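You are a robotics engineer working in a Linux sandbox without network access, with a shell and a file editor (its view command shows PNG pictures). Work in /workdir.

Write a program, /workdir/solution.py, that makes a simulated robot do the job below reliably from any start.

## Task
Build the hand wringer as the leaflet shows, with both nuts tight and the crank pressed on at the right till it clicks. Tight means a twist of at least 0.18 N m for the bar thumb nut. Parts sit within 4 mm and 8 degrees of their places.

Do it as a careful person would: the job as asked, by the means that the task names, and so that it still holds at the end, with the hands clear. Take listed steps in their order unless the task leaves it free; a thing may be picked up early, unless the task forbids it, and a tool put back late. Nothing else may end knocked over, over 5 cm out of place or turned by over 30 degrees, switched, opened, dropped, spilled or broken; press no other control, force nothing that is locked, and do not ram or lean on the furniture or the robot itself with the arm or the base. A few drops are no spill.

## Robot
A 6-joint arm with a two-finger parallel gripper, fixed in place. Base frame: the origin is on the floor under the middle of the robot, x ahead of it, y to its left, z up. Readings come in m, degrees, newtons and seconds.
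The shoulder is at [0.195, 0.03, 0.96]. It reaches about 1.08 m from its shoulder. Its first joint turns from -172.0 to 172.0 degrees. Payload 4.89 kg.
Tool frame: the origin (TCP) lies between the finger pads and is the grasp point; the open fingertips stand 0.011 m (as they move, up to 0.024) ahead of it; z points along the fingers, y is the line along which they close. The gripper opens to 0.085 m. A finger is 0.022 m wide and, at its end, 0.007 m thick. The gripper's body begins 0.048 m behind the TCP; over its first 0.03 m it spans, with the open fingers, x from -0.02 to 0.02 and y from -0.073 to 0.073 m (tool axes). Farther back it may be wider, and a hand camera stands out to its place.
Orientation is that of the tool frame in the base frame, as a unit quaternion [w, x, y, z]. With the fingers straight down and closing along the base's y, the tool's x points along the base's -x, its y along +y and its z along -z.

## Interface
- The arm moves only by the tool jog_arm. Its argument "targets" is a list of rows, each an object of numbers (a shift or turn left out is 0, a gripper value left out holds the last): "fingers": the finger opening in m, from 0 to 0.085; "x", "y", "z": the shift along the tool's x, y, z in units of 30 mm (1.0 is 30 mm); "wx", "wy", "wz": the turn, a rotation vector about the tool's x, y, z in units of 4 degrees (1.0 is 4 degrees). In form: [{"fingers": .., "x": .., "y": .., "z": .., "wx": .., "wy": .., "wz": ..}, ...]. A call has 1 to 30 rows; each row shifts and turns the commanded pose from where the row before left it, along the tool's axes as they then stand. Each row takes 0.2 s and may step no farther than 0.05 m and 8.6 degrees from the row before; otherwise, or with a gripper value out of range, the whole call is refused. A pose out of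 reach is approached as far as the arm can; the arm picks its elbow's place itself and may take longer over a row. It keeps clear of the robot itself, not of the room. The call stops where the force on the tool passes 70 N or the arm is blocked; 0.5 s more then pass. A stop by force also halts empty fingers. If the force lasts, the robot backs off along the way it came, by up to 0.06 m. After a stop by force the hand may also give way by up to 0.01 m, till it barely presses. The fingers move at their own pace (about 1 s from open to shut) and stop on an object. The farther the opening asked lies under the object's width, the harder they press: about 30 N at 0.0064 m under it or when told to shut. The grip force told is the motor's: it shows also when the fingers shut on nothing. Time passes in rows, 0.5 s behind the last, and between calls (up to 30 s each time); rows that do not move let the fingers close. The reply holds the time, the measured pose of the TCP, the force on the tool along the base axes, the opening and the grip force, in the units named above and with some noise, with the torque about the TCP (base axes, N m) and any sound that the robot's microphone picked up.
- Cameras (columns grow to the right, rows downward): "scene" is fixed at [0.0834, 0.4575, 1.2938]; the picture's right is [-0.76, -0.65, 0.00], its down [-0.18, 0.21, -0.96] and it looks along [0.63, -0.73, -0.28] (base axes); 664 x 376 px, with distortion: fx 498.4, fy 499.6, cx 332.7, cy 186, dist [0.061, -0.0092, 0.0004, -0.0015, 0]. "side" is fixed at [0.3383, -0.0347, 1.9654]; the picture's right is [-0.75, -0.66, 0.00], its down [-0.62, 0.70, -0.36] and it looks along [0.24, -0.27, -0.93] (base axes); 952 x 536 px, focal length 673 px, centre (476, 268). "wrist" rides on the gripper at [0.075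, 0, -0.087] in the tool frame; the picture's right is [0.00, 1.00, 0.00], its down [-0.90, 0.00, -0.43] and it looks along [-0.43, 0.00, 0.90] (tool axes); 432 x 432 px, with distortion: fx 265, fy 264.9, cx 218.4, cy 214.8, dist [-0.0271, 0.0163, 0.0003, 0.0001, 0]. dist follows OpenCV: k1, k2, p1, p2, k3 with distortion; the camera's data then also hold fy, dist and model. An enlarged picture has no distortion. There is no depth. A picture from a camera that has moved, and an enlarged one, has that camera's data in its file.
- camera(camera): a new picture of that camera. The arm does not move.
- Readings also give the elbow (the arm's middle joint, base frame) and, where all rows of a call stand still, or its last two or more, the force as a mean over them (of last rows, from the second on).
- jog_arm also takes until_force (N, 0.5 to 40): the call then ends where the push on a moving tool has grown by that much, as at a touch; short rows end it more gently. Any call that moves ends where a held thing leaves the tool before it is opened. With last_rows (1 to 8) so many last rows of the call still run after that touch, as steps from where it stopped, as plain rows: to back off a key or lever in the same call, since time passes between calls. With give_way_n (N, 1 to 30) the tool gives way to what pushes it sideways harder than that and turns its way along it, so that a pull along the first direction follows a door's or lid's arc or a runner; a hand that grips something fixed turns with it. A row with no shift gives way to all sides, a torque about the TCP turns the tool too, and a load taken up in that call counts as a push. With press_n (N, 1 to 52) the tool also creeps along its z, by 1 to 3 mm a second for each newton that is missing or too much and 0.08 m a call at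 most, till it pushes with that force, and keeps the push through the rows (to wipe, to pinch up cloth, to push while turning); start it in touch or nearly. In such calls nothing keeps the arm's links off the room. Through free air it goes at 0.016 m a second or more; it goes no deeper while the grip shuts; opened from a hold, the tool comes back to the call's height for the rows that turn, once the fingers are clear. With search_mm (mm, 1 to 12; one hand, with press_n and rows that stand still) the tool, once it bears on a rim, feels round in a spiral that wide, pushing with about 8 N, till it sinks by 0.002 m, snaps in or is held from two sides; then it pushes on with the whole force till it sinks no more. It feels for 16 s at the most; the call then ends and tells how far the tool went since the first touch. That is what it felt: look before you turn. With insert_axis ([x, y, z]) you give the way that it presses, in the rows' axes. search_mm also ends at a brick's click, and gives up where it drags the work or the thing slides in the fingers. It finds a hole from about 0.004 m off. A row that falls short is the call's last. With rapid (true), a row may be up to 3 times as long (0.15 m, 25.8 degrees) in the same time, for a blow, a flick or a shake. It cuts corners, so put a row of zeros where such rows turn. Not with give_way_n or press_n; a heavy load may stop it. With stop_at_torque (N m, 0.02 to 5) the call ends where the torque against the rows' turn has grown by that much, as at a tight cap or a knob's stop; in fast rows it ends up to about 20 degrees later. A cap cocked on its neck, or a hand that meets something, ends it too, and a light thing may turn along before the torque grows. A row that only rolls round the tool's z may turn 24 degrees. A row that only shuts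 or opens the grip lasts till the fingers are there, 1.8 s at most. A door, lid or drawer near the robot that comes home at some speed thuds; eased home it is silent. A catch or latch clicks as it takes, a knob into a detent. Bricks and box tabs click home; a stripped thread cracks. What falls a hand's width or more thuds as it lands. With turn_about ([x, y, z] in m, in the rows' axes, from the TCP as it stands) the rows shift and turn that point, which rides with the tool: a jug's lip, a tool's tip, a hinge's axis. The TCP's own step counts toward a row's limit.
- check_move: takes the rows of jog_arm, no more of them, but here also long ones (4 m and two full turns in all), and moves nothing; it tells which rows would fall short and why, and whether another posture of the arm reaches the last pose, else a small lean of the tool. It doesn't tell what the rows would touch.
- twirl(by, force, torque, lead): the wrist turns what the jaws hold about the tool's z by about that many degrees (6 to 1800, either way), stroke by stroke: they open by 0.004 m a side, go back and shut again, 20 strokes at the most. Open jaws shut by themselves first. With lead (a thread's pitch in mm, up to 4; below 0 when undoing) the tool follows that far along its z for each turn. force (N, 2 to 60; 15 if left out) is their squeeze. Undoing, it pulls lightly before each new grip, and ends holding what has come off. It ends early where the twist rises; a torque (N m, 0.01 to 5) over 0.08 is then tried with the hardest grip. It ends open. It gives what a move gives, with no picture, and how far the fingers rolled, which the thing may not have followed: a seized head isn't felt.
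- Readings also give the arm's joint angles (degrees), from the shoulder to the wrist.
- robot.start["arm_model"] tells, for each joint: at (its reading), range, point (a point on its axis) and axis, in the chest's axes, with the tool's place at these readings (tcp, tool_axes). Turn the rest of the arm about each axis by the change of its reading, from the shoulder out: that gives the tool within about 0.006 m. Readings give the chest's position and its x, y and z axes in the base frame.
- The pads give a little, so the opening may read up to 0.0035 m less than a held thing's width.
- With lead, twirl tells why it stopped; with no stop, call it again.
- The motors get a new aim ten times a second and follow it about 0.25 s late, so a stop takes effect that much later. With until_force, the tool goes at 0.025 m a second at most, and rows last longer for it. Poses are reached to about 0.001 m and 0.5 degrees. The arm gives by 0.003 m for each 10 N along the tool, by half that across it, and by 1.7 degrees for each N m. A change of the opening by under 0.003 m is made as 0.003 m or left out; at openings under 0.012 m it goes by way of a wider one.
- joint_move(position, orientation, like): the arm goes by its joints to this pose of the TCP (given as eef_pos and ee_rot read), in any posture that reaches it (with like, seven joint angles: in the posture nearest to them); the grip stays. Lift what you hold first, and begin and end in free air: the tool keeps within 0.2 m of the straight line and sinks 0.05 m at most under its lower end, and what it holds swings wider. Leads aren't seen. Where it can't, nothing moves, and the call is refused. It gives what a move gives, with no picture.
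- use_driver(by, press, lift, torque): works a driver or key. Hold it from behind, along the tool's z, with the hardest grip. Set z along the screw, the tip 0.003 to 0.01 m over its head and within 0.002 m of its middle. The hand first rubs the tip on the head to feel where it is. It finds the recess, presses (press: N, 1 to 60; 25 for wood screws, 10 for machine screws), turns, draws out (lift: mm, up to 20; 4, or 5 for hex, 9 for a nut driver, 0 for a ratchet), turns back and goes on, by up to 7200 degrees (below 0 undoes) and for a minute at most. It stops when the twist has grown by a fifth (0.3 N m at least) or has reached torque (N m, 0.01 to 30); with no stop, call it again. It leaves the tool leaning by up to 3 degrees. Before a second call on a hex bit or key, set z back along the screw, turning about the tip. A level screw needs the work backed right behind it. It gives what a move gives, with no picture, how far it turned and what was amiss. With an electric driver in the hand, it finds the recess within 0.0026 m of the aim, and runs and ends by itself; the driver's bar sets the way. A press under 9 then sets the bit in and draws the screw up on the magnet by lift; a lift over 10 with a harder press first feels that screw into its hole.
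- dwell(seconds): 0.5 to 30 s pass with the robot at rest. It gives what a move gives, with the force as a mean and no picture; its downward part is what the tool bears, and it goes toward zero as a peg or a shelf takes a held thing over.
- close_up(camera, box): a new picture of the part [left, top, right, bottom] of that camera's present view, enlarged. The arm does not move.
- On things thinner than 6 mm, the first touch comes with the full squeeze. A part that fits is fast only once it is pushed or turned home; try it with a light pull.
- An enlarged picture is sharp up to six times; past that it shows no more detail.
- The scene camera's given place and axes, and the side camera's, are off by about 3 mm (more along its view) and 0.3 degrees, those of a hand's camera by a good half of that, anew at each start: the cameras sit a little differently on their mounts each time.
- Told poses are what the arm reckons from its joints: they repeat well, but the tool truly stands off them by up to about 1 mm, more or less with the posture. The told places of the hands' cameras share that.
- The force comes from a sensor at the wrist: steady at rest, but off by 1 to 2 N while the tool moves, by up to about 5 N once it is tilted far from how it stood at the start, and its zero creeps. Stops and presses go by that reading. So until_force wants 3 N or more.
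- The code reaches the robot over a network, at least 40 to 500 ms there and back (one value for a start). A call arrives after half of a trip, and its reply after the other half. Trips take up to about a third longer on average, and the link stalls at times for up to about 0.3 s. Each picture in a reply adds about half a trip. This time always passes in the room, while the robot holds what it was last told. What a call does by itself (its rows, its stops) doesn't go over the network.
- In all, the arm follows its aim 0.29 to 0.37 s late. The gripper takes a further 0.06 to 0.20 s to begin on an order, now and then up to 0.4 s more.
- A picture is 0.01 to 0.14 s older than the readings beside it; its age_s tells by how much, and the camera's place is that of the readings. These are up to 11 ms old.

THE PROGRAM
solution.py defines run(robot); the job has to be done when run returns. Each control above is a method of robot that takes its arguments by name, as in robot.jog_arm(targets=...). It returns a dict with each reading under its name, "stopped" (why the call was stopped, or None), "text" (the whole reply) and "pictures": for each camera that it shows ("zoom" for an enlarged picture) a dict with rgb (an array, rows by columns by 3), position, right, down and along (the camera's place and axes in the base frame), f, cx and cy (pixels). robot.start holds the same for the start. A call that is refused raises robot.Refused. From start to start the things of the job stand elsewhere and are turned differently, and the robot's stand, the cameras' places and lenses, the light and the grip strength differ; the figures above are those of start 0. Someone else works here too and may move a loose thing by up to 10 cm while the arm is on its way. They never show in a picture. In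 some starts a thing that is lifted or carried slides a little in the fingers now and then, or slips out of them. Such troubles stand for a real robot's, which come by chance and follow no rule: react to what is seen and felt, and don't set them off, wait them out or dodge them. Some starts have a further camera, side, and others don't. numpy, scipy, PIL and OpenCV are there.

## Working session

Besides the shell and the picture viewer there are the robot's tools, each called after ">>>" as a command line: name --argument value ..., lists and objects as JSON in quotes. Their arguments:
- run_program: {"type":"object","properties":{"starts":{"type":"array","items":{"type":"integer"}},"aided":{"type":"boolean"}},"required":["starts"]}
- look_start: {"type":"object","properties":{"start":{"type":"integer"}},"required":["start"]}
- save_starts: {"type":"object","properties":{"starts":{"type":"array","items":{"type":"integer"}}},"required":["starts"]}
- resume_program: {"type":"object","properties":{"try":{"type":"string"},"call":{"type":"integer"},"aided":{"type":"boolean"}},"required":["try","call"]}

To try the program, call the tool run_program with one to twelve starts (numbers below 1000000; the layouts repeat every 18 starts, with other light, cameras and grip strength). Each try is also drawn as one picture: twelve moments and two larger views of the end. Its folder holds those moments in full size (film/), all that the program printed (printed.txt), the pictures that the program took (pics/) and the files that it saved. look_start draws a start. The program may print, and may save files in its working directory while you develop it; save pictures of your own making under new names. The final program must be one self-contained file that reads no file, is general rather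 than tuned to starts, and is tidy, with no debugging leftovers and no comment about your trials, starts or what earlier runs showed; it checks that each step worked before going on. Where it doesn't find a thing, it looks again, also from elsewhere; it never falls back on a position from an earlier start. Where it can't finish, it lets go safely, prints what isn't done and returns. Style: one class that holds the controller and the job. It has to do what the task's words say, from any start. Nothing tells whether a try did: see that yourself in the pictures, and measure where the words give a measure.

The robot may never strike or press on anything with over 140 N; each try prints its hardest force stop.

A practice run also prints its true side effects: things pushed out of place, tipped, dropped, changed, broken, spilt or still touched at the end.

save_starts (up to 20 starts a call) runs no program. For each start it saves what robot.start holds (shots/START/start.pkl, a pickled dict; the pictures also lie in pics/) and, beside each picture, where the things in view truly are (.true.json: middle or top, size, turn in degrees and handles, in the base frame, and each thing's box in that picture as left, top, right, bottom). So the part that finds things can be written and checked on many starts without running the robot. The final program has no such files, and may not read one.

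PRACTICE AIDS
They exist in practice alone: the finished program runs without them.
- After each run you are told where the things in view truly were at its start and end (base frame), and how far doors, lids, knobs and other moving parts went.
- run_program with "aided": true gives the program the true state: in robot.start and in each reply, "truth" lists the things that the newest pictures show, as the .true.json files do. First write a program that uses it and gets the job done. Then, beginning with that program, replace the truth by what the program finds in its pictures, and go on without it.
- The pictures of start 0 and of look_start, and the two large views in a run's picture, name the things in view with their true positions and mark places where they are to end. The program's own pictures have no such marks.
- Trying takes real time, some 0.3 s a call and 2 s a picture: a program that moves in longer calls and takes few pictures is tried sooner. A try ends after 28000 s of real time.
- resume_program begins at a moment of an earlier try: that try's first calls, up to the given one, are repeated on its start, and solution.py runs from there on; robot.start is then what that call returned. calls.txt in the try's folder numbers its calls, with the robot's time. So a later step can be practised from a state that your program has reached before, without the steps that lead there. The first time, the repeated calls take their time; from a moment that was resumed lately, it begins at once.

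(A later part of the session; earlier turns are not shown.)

```bash
cd /workdir/dev; ls -la; wc -l geo.py parts.py kit.py vision.py arm.py job.py spy.py; cat build.sh
```

```text
total 7736
drwxr-xr-x  2 agent agent    4096 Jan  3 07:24 .
drwxr-xr-x 11 agent agent    4096 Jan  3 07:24 ..
-rw-r--r--  1 agent agent     278 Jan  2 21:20 H003.pkl
-rw-r--r--  1 agent agent     278 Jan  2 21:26 H005.pkl
-rw-r--r--  1 agent agent   15548 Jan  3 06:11 arm.py
-rw-r--r--  1 agent agent    1184 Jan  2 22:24 b1.py
-rw-r--r--  1 agent agent     942 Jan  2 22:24 b2.py
-rw-r--r--  1 agent agent    1712 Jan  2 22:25 b3.py
-rw-r--r--  1 agent agent    3441 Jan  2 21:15 base.py
-rw-r--r--  1 agent agent  151900 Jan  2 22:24 body.pkl
-rwxr-xr-x  1 agent agent     876 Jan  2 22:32 build.sh
-rw-r--r--  1 agent agent     634 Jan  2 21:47 c1.py
-rw-r--r--  1 agent agent    2846 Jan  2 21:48 c2.py
-rw-r--r--  1 agent agent    2809 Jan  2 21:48 calib.pkl
-rw-r--r--  1 agent agent 7423216 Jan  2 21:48 colours.pkl
-rw-r--r--  1 agent agent    3457 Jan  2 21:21 ctl.py
-rw-r--r--  1 agent agent    1255 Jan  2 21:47 data.py
-rw-r--r--  1 agent agent     491 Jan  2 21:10 e1.py
-rw-r--r--  1 agent agent    1680 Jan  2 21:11 e2.py
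-rw-r--r--  1 agent agent    1644 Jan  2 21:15 e3.py
-rw-r--r--  1 agent agent    2423 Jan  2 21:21 e4.py
-rw-r--r--  1 agent agent    2651 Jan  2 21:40 e5.py
-rw-r--r--  1 agent agent    1152 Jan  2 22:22 e6.py
-rw-r--r--  1 agent agent    1264 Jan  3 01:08 e7.py
-rw-r--r--  1 agent agent     237 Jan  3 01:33 ed.py
-rwxr-xr-x  1 agent agent     578 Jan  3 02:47 ev.sh
-rw-r--r--  1 agent agent    1469 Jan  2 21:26 f1.py
-rw-r--r--  1 agent agent    3180 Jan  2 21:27 f2.py
-rw-r--r--  1 agent agent    1567 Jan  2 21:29 f3.py
-rw-r--r--  1 agent agent     581 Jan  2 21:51 f4.py
-rw-r--r--  1 agent agent    1148 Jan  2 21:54 f5.py
-rw-r--r--  1 agent agent    9952 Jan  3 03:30 geo.py
-rw-r--r--  1 agent agent   47482 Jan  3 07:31 job.py
-rw-r--r--  1 agent agent    7406 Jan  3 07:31 kit.py
-rwxr-xr-x  1 agent agent     185 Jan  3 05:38 lg.sh
-rw-r--r--  1 agent agent    1047 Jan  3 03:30 m1.py
-rw-r--r--  1 agent agent     605 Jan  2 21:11 mont.py
-rw-r--r--  1 agent agent    1622 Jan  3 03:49 p1.py
-rw-r--r--  1 agent agent    1524 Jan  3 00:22 p2.py
-rw-r--r--  1 agent agent    5908 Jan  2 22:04 parts.py
-rw-r--r--  1 agent agent    6199 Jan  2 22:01 r1.pkl
-rw-r--r--  1 agent agent    1051 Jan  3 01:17 r1.py
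-rw-r--r--  1 agent agent    8256 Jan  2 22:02 r2.pkl
-rw-r--r--  1 agent agent     772 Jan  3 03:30 r2.py
-rw-r--r--  1 agent agent     551 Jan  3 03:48 r3.py
-rw-r--r--  1 agent agent    1514 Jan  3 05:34 s1.py
-rw-r--r--  1 agent agent     385 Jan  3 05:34 s2.py
-rw-r--r--  1 agent agent    1523 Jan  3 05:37 s3.py
-rw-r--r--  1 agent agent    4202 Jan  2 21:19 shapefit.py
-rw-r--r--  1 agent agent     498 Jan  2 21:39 sheet.py
-rw-r--r--  1 agent agent    3197 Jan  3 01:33 spy.py
-rw-r--r--  1 agent agent    1877 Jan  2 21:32 t.py
-rw-r--r--  1 agent agent     424 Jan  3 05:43 t1.py
-rw-r--r--  1 agent agent    1142 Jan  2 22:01 v1.py
-rw-r--r--  1 agent agent    1098 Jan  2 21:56 v2.py
-rw-r--r--  1 agent agent     572 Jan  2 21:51 v3.py
-rw-r--r--  1 agent agent    2211 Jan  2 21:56 v4.py
-rw-r--r--  1 agent agent     716 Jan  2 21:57 v5.py
-rw-r--r--  1 agent agent   15706 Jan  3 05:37 vision.py
-rw-r--r--  1 agent agent    1031 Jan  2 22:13 vv.py
   220 geo.py
   117 parts.py
   116 kit.py
   289 vision.py
   309 arm.py
   860 job.py
    59 spy.py
  1970 total
#!/bin/bash
# build.sh [final | dev | resume RUN_DIR CALL [STATE_CALL]]
cd /workdir/dev
if [ "$1" = final ]; then cat geo.py parts.py kit.py vision.py arm.py job.py | grep -v '#DEV' > ../solution.py
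else cat geo.py parts.py kit.py vision.py arm.py job.py spy.py > ../solution.py; fi
if [ "$1" = resume ]; then python - "$2" "$3" "${4:-$3}" >> ../solution.py <<'P'
import sys,pickle,zlib,base64
enc=lambda b: repr(base64.b64encode(zlib.compress(b)).decode())
print('AT=',sys.argv[2])
print('STATE=',enc(open(f'/workdir/runs/{sys.argv[1]}/state{sys.argv[3]}.pkl','rb').read()))
s=pickle.load(open('/workdir/shots/0/start.pkl','rb'))
print('START=',enc(pickle.dumps({k:s[k] for k in('arm_model','chest position')})))
P
fi
python -c "import time;t=time.time();exec(open('/workdir/solution.py').read());print('ok',round(time.time()-t,1),{k:len(v.grips) for k,v in KINDS.items()})"
```

```bash
cd /workdir/dev; sed -n 1,420p job.py
```

```text
    # ------------------------------------------------------------ finding the frame and the parts

    def look(self, point=None, size=None, corners=None):
        """A picture with its paints told apart and the hand taken out."""
        return self.prepared(self.snap(point, size, corners))

    def prepared(self, view):
        paint_maps(view, self.board_colour)
        view.hiders = []
        return knowing(view, [(hand_shape(round(view.opening)), view.tool)])

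    def viewpoint(self, point, back, reach, yaw, lean):
        axes = facing_down(yaw, lean)
        return pose(point + unit(np.array(back)) * reach - apply(axes, self.camera[:3, 3]), axes[:3, :3])

    def find_frame(self):
        """Finds the frame from over the bench's front edge, then measures it and the camera's mount from all round."""
        views = []
        for row in ((-200, -400), (0, -550, -300)):
            for y in row:
                if self.travel(shift(430, y, 1240) @ facing_down(0, 12), OPEN):
                    views.append(self.look())
            seeds = scattered([p for view in views for p in blobs(view, 'green', WORK_LEVEL + 15, 220)], 40)
            fits = [rough_fit(FRAME, [(Z, 180)], views, p - 15 * Z, 60, np.arange(-60, 61, 6))[0] for p in seeds]
            if not fits:
                continue
            fit = refine(FRAME, max(fits, key=lambda f: f.score).pose, views, (8, 5, 3, 2),
                         (10, 10, 10, 0.3, 0.3, 5), (1.5, 0.2))
            log('frame rough', fit.pose[:3, 3].round(1), round(fit.edges, 2))  #DEV
            if fit.edges > 0.6:
                self.site = self.frame = self.facing(fit.pose)
                if self.calibrate():
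                    return
        raise Unfinished('the frame was not found')

    def calibrate(self):
        point, views = apply(self.frame, (0, 0, 90)), []
        for yaw, lean, back in ((0, -15, (-0.1, 0, 1)), (70, 5, (-0.2, -0.55, 1)), (10, 20, (-0.9, 0, 1)),
                                (-90, 0, (0, 0.5, 1)), (-150, -10, (0.1, 0.1, 1))):
            if self.travel(self.viewpoint(point, back, 330, yaw, lean)):
                views.append(self.look(point, 290))
        fit = refine(FRAME, self.frame, views, (7, 5, 3, 2, 1.4, 1), (5, 5, 5, 0.3, 0.3, 2), (0.3, 0.04), (3, 0.25))
        log('frame', fit.pose[:3, 3].round(1), round(fit.edges, 2), len(views), show(fit.mount))  #DEV
        if len(views) < 3 or fit.edges < 0.6:
            return False
        self.site = self.frame = fit.pose
        self.camera_error = self.camera_error @ fit.mount
        return True

    @staticmethod
    def facing(T):
        """Of the frame's two like poses, the one with its front towards the robot."""
        return T if T[0, 0] > 0 else T @ turn(Z, 180)

    def frame_views(self, count):
        """Pictures of the frame and its surroundings from all round."""
        middle = apply(self.frame, (0, 0, 70))
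        return [self.look(middle, 380) for station in self.stations(apply(self.frame, (0, 0, 195)), 200, count)
                if self.travel(station, OPEN)]

    def follow_frame(self):
        """Measures anew where the frame stands, as it isn't fixed to the board; tells whether it has moved."""
        views, before = self.frame_views(4), self.frame
        if not views:
            return False
        fits = []
        for start in (before, self.facing(rough_fit(FRAME, [(Z, 180)], views, before[:3, 3], 110)[0].pose)):
            parts = [(SHAPES[step.kind], start @ step.seat) for step in self.built]
            fits.append(refine(FRAME, start, [knowing(view, parts) for view in views], (7, 5, 3, 2, 1.4, 1),
                               (6, 6, 0.3, 0.1, 0.1, 3)))
        fit = max(fits, key=lambda f: f.edges)
        log('follow frame', [round(float(f.edges), 2) for f in fits], show(inv(before) @ fit.pose))  #DEV
        if fit.edges > 0.55:
            self.frame = fit.pose
        return differ(FRAME, before, self.frame) > 1

    def ground(self, point):
        """The point of the board, the bench or the frame's base under a point."""
        top = np.r_[point[:2], self.site[2, 3] + 20]
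        drops = [cast(solid, apply(inv(T), top), -Z[None])[0][0] for solid, T in ((GROUND, self.site), (FRAME, self.frame))]
        return top - min(20 - BENCH, *drops) * Z

    def overview(self, y, forward):
        """Two pictures of the bench, side by side, from above a place along it."""
        for back in range(0, 200, 40):
            T = (self.site @ shift(-125 - back + 2 * forward, y * (1 - back / 600), 325)
                 @ facing_down(np.sign(y) * back / 4, 9 + back / 8 + forward / 3))
            if self.clearance(T, OPEN) > 14 and self.travel(T, OPEN):
                width = self.lens.size[0]
                edge = int(0.6 * width)
                return [self.snap(corners=[left, 0, left + edge, edge]) for left in (0, width - edge)]
        return []

    def survey(self, forward=0, mistakes=()):
        """Looks over the whole bench for the parts that are still loose."""
        side = 1 if (inv(self.site) @ self.aim)[1, 3] > 0 else -1
        shots = [view for y in (240, 20, -210, -420)[::side] for view in self.overview(y + 3 * forward, forward)]
        spots = apply(self.site, list(product(range(-200, -70, 20), range(-400, 350, 30), [0])))
        samples = [view.smooth[v, u] for view in shots
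                   for u, v in project(view, apply(inv(view.eye), spots)).astype(int)
                   if 0 <= u < view.size[0] and 0 <= v < 0.8 * view.size[1]]
        if len(samples) > 50 and not self.built:
            self.board_colour = np.median(samples, axis=0)
        before = self.loose
        self.loose, self.stale = [thing for thing in before if thing.kind is None], False
        views = [knowing(self.prepared(view), self.obstacles()) for view in shots]
        for name in filter(self.missing, KINDS):
            seeds = [apply(thing.pose, thing.solid.centre) for thing in before if thing.kind == name]
            for fit in self.candidates(name, views, seeds, mistakes)[:self.missing(name)]:
                known = len(self.loose)
                self.note_loose(name, fit.pose).sure = fit.score > 0.95
                views = [knowing(view, [(thing.solid, thing.pose) for thing in self.loose[known:]]) for view in views]
                log('  survey', name, round(fit.score, 2), show(inv(self.frame) @ fit.pose @ pose(SHAPES[name].centre)))  #DEV

    def missing(self, name):
        return KINDS[name].count - sum(step.kind == name for step in self.built)

    def candidates(self, name, views, seeds, mistakes):
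        """Rough poses of a kind of part in views of the bench, the likeliest first; seeds are further places to try."""
        sort, solid = KINDS[name], SHAPES[name]
        for view, paint in product(views, sort.paints):
            eye = apply(inv(self.site), view.eye[:3, 3])
            for point in blobs(view, paint, self.site[2, 3] + 12, solid.radius):
                place = apply(inv(self.site), point)
                if (distance(WORK_AREA, place[None])[0] < 0
                        and cast(ROOM, eye, unit(place - eye)[None])[0][0] > np.linalg.norm(place - eye)):
                    seeds = seeds + [point]
        fits, kept = [], []
        for point in scattered(seeds, 0.5 * solid.radius):
            seeing = [view for view in views if shows(view, point)]
            if seeing:
                fit = rough_fit(solid, sort.rests, seeing, self.ground(point), 0.5 * solid.radius + 6, (-3, 0, 4))[0]
                if fit.colour > 0.05:
                    edges = refine(solid, fit.pose, seeing, (4, 3, 2, 1.3), (5, 5, 3, 5, 5, 8), (0.7, 0.15)).edges
                    fits.append(SimpleNamespace(pose=fit.pose, score=fit.colour + edges))
        taken = [apply(thing.pose, solid.centre) for thing in mistakes if thing.kind == name]
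        for fit in sorted(fits, key=lambda f: -f.score):
            middle = apply(fit.pose, solid.centre)
            if fit.score > 0.3 and all(np.linalg.norm(middle - place) > 0.9 * solid.radius for place in taken):
                kept.append(fit)
                taken.append(middle)
        return kept

    def search_frame(self, name, mistakes):
        """Looks in, on and behind the frame for a part that has fallen there."""
        sort, solid = KINDS[name], SHAPES[name]
        self.loose = [thing for thing in self.loose if thing.kind != name or thing.sure]
        views = [knowing(view, self.obstacles()) for view in self.frame_views(6)]
        if len(views) < 2:
            return
        points = np.array(list(product(range(-100, 140, 6), range(-180, 181, 6), range(6, 195, 6))), float)
        rests = sort.rests + tuple((apply(turn(X, tilt), Z), 360) for tilt in (-45, -30, -15, 15, 30, 45))
        fits = []
        for spot in hot_spots(views, sort.paints, apply(self.frame, points), solid.radius)[:3]:
            rough = rough_fit(solid, rests, views, spot - 0.6 * min(solid.high - solid.low) * Z,
                              0.4 * solid.radius + 3, range(-12, 13, 4))
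            if all(differ(solid, rough[0].pose, thing.pose) > 8 for thing in mistakes):
                fits.append(rough[0])
        log('frame search', name, len(views), [(round(float(f.colour), 2), show(inv(self.frame) @ f.pose)) for f in fits])  #DEV
        keep_views('search ' + name, views, [(solid, f.pose) for f in fits])  #DEV
        fit = max(fits, key=lambda f: f.score, default=None)
        if fit and fit.colour > 0.05:
            self.note_loose(name, fit.pose).trouble = -3

    def note_loose(self, name, T):
        """Enters a loose part in the map, and the cradles under a roller that lies clear of the board."""
        thing = SimpleNamespace(kind=name, solid=SHAPES[name], pose=T, sure=True, trouble=0)
        self.loose.append(thing)
        if 'roller' in name and not self.built and sum(other.kind is None for other in self.loose) < 2:
            self.loose.append(SimpleNamespace(kind=None, solid=CRADLES, pose=self.levelled(name, T)))
        return thing

    def forget(self, thing):
        self.loose = [other for other in self.loose if other is not thing]

    @staticmethod
    def levelled(name, T):
        """The pose of a round part, spun about its axis so that it stands as upright as it can."""
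        axle = KINDS[name].axle
        if axle is None:
            return T
        top, up = (Z if axle @ Y else X), T[2, :3]
        return T @ turn(axle, np.degrees(np.arctan2(np.cross(top, up) @ axle, top @ up)))

    def views_of(self, solid, T, count, skip=None):
        """Enlarged pictures of a solid from several sides."""
        point, size = apply(T, solid.centre), 2.15 * solid.radius + 42
        views = []
        for station in self.stations(point, size, count + 2):
            if len(views) < count and self.travel(station, OPEN):
                views.append(knowing(self.look(point, size), self.obstacles(skip)))
        return views

    def measure(self, thing):
        """Takes a loose part's exact pose; tells whether it is where the map has it."""
        solid, sort = thing.solid, KINDS[thing.kind]
        views = self.views_of(solid, thing.pose, 3, thing)
        if len(views) < 2:
            return False
        under = np.r_[apply(thing.pose, solid.centre)[:2], apply(thing.pose, solid.hull)[:, 2].min()]
        rests = sort.rests + (((thing.pose[2, :3], 360),) if self.askew(thing) else ())
        span = 0.15 * solid.radius + 15
        fit = fine_fit(solid, views, rough_fit(solid, rests, views, under, span, range(-12, 13, 4)))
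        if fit.colour > 0.15 and fit.edges < sort.crisp + 0.12:
            rough = rough_fit(solid, sort.rests, views, self.ground(under), span, count=20)
            fit = max(fit, edge_fit(solid, views, rough), key=lambda f: f.edges)
        if self.end_for_end(thing.kind, fit.pose, views):
            fit.pose = refine(solid, fit.pose @ turn(Z, 180), views, (2, 1.3, 0.8)).pose
        log('measure', thing.kind, len(views), round(fit.colour, 2), round(fit.edges, 2), show(inv(self.frame) @ fit.pose), round(self.height(solid, fit.pose), 1))  #DEV
        keep_views('measure ' + thing.kind, views, [(solid, fit.pose)]) if fit.edges < sort.crisp + 0.15 or fit.colour < 0.5 else 0  #DEV
        if fit.edges < sort.crisp + max(0.25 - fit.colour, 0) / 2:
            return False
        thing.pose = self.levelled(thing.kind, lifted(fit.pose, -min(self.height(solid, fit.pose), 0)))
        thing.sure = True
        return True

    @staticmethod
    def end_for_end(name, T, views):
        """Whether the drive roller has its long shaft at the other end than a pose says."""
        if name == 'drive roller': log('shaft', [round(float(evidence(SHAFT_END, T @ spin, views)), 2) for spin in END_FOR_END])  #DEV
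        return name == 'drive roller' and evidence(SHAFT_END, T, views) < evidence(SHAFT_END, T @ turn(Z, 180), views)

    @staticmethod
    def askew(thing):
        """Whether a part lies in none of the ways that it would on a flat top."""
        return all(abs(unit(np.array(up, float)) @ thing.pose[2, :3]) < 0.98 for up, _ in KINDS[thing.kind].rests)

    def locate(self, name):
        """A loose part of a kind, exactly measured; the bench and the frame are searched where the map fails."""
        mistakes = []
        for search in ('map', 0, 'frame', 14, 'frame', 7, 20)[self.stale:]:
            if search == 'frame':
                self.search_frame(name, mistakes)
            elif search != 'map':
                self.survey(search, mistakes)
            things = [thing for thing in self.loose if thing.kind == name]
            if search in ('map', 0) and sum(thing.sure for thing in things) < self.missing(name):
                continue
            for thing in sorted(things, key=lambda t: (t.trouble, np.linalg.norm(t.pose[:3, 3] - self.aim[:3, 3]))):
                if self.measure(thing):
                    return thing
                self.forget(thing)
                if search != 'map':
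                    mistakes.append(thing)
        raise Unfinished(f'no {name} was found')

    # ------------------------------------------------------------ planning grips

    def ways_to_lie(self, name, T):
        """The poses that a round part may as well be taken to have."""
        axle = KINDS[name].axle
        if axle is None:
            return [T]
        if abs(T[2, :3] @ axle) > 0.8:
            return [T @ spin for spin in spins(axle, range(0, 180, 15))]
        return [T @ spin for spin in spins(axle, (0, 12, -12, 24, -24) if axle @ Y else [0])]

    def slant_costs(self, grips, T):
        """What each grip of a part at a pose costs for the tool's slant; infinite where the tips meet the ground."""
        tools = inv(self.site) @ T @ np.array([grip.pose for grip in grips])
        tips = np.array([[(x, y, fingertip(grip.width), 1) for x in (-11, 11)
                          for y in (-grip.width / 2 - 7, grip.width / 2 + 7)] for grip in grips])
        heights = distance(GROUND, np.einsum('nij,nkj->nki', tools, tips)[..., :3].reshape(-1, 3))
        slant = np.degrees(np.arccos(np.clip(-tools[:, 2, 2], -1, 1)))
        return np.where((heights.reshape(-1, 4).min(axis=1) > TIP_GAP) & (slant < 68), slant / 100 + (slant / 60) ** 3,
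                        np.inf)

    def grip_options(self, name, T, seats_only):
        grips = [grip for grip in KINDS[name].grips if grip.seats or not seats_only]
        options = [(grip.cost + cost, lie, grip) for lie in self.ways_to_lie(name, T)
                   for grip, cost in zip(grips, self.slant_costs(grips, lie)) if np.isfinite(cost)]
        return sorted(options, key=lambda option: option[0])

    def access(self, name, T, grip, skip):
        """The opening with which the hand can come to a grip of a part at a pose, or None."""
        tool = T @ grip.pose
        posture = self.posture(tool)
        if (posture is None or posture.spare < 10 or abs(posture.roll) > self.arm.roll_limit - 8
                or self.height(hand_shape(round(grip.width)), tool) < TIP_GAP):
            return None
        for opening in sorted({min(round(grip.width + 2 * play), OPEN) for play in (7, 4.5, 3)}, reverse=True):
            if all(gap(hand_shape(width), grip.pose @ shift(z=-back), SHAPES[name], np.eye(4), 2) > 0.8
                   and self.clearance(tool @ shift(z=-back), width, skip=skip, ground=False) > self.leeway
                   for width, back in ((round(grip.width + 3), 0), (opening, 0), (opening, 18), (opening, APPROACH))):
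                return opening
        return None

    def seating(self, step, grip_pose, width, margin, alikes, leans=(0,), skip=None):
        """The seat (of some alike) that suits a grip best, and how far above it the hand must let go; or None."""
        best, way = None, self.frame[:3, :3] @ step.way
        for lean, alike in product(leans, alikes):
            seat = self.frame @ step.seat @ turn(X, lean) @ alike
            tool, opening = seat @ grip_pose, min(width + 5, OPEN)
            posture = self.posture(tool)
            if posture is None or posture.spare < 5 * margin or abs(posture.roll) > self.arm.roll_limit - 4 * margin:
                continue
            cost = (abs(posture.roll) / 200) ** 2 + 0.15 * abs(lean)
            if best and cost >= best.cost:
                continue
            for drop in range(0, step.drop + 1, 4):
                room = self.clearance(pose(way * drop) @ tool, opening, skip=skip)
                if room > (3 if step.drop else margin):
                    break
            else:
                continue
            cost += 0.03 * drop + 0.15 * max(4.5 - room, 0)
            if (best is None or cost < best.cost) and all(
                    self.clearance(pose(way * out) @ tool, width, skip=skip) > margin + 0.5
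                    for out in np.linspace(drop, step.stand_off + 20, 8)[1:]):
                best = SimpleNamespace(seat=seat, alike=alike, drop=drop, cost=cost)
        return best

    def direct_plan(self, step, T, skip):
        """A grip that takes a part from a pose straight to its seat."""
        seatings, best = self.seatings, None
        for cost, lie, grip in self.grip_options(step.kind, T, True):
            if best and cost > best.cost:
                break
            if seatings.get(id(grip), True) is None:
                continue
            opening = self.access(step.kind, lie, grip, skip)
            if opening:
                if id(grip) not in seatings:
                    seatings[id(grip)] = self.seating(step, grip.pose, grip.width, 2.0, KINDS[step.kind].alike, skip=skip)
                seating = seatings[id(grip)]
                if seating:
                    cost += (seating.cost + (self.posture(lie @ grip.pose).roll / 300) ** 2
                             + 0.3 * (opening < min(grip.width + 12, OPEN)))
                    if best is None or cost < best.cost:
                        best = SimpleNamespace(cost=cost, lie=lie, grip=grip, opening=opening, target=None)
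        return best

    def free_spots(self, solid, skip):
        """Places on the board with room to set a part down and take it anew."""
        spots = []
        for x, y in product(range(-170, -30, 30), range(-350, 300, 35)):
            point = apply(self.site, (x, y, 5))
            room = min([distance(other, apply(inv(T), point)[None])[0] for other, T in self.obstacles(skip)]
                       + [1.5 * (x + 215), 1.5 * (y + 430)]) - min(solid.radius, 45)
            if room > 8:
                far = np.linalg.norm((point - self.arm.base)[:2])
                spots.append((abs(far - 600) / 8 - min(room, 70), apply(self.site, (x, y, 0))))
        return scattered([point for _, point in sorted(spots, key=lambda spot: spot[0])], 70)

    def free_poses(self, solid, up, skip):
        """Poses of a part that lies free on the board with a side up, at the three best places, and their rank."""
        rest, places = resting(solid, up), []
        for spot in self.free_spots(solid, skip):
            poses = [pose(spot) @ turn(Z, yaw) @ rest for yaw in range(0, 360, 20)]
            poses = [T for T in poses if (apply(inv(self.site) @ T, solid.hull)[:, :2] > (-220, -435)).all()
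                     and all(gap(solid, T, *other) > 8 for other in self.obstacles(skip))]
            places += [poses] if poses else []
            if len(places) == 3:
                break
        return [(T, rank) for rank, poses in enumerate(places) for T in poses]

    def detour_plan(self, step, T, skip, turns=3):
        """A grip and a place to set the part down, from where it comes to its seat in fewer grips."""
        sort = KINDS[step.kind]
        now = T[2, :3] @ sort.ready
        ups = [sort.ready] + [up for up in sort.sides if turns > 1 and now - 0.5 < up @ sort.ready < 0.5
                              and (turns > 2 or up @ sort.ready > now + 0.5)]
        options = self.grip_options(step.kind, T, False)
        for up in sorted(ups, key=lambda up: -up @ sort.ready) if options else ():
            targets = self.free_poses(sort.solid, up, skip)
            if not targets:
                continue
            costs = self.slant_costs([grip for _, _, grip in options], targets[0][0])
            picks, onward = 0, {}
            for i in np.argsort(costs + [option[0] for option in options]):
                _, lie, grip = options[i]
                if not np.isfinite(costs[i]) or picks > 12:
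                    break
                opening = self.access(step.kind, lie, grip, skip)
                if not opening:
                    continue
                picks += 1
                for target, _ in sorted(targets, key=lambda t: self.strain(t[0] @ grip.pose) + t[1]):
                    if onward.get(id(target), True) and self.access(step.kind, target, grip, skip):
                        if id(target) not in onward:
                            onward[id(target)] = (self.direct_plan(step, target, skip) if up is sort.ready
                                                  else self.detour_plan(step, target, skip, turns - 1))
                        if onward[id(target)]:
                            return SimpleNamespace(lie=lie, grip=grip, opening=opening, target=target)
        return None

    def grip_plan(self, step, thing):
        """How to take a part next: with room to spare round the hand, or else closely."""
        self.seatings = {}
        for leeway in LEEWAYS:
            self.leeway = leeway
            plan = self.direct_plan(step, thing.pose, thing) or self.detour_plan(step, thing.pose, thing)
            if plan:
                return plan
        return None

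    def openness(self, thing, T):
        """How much room (0 to 1) the hand would have at the grips of a part, were the part at a pose."""
        options = self.grip_options(thing.kind, T, False)
        rooms = [self.clearance(lie @ grip.pose, min(grip.width + 9, OPEN), skip=thing, ground=False)
                 for _, lie, grip in options[:len(options) // 2 + 1:len(options) // 80 + 1]]
        return np.sqrt(np.mean((np.clip(rooms + [0], -6, 6) / 12 + 0.5) ** 2))

    def slides(self, thing, push):
        """Whether a part can slide some way without coming nearer to what it touches, and stays on its ground."""
        others = self.obstacles(thing) + [(ROOM, self.site)]
        gaps = [min(gap(thing.solid, thing.pose, *other, 3), 1.5) - 0.7 for other in others]
        end = pose(push) @ thing.pose
        return (abs(self.height(thing.solid, end) - self.height(thing.solid, thing.pose)) < 2
                and distance(GROUND, apply(inv(self.site) @ end, thing.solid.hull)).min() > -4
                and (inv(self.site) @ end)[0, 3] > -200
                and all(gap(thing.solid, T, *other, 3) > least for T in blend(thing.pose, end, 7)
                        for other, least in zip(others, gaps)))

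    def pushers(self, thing, heading):
        """Poses of the shut fingers, low beside a part, that can push it in a direction."""
        solid, way = thing.solid, apply(turn(Z, heading), X)
        foot = np.r_[apply(thing.pose, solid.centre)[:2], apply(thing.pose, solid.hull)[:, 2].min() + 5]
        for lean, yaw in product((0, 12, -12, 25, -25), heading + np.arange(0, 360, 45)):
```

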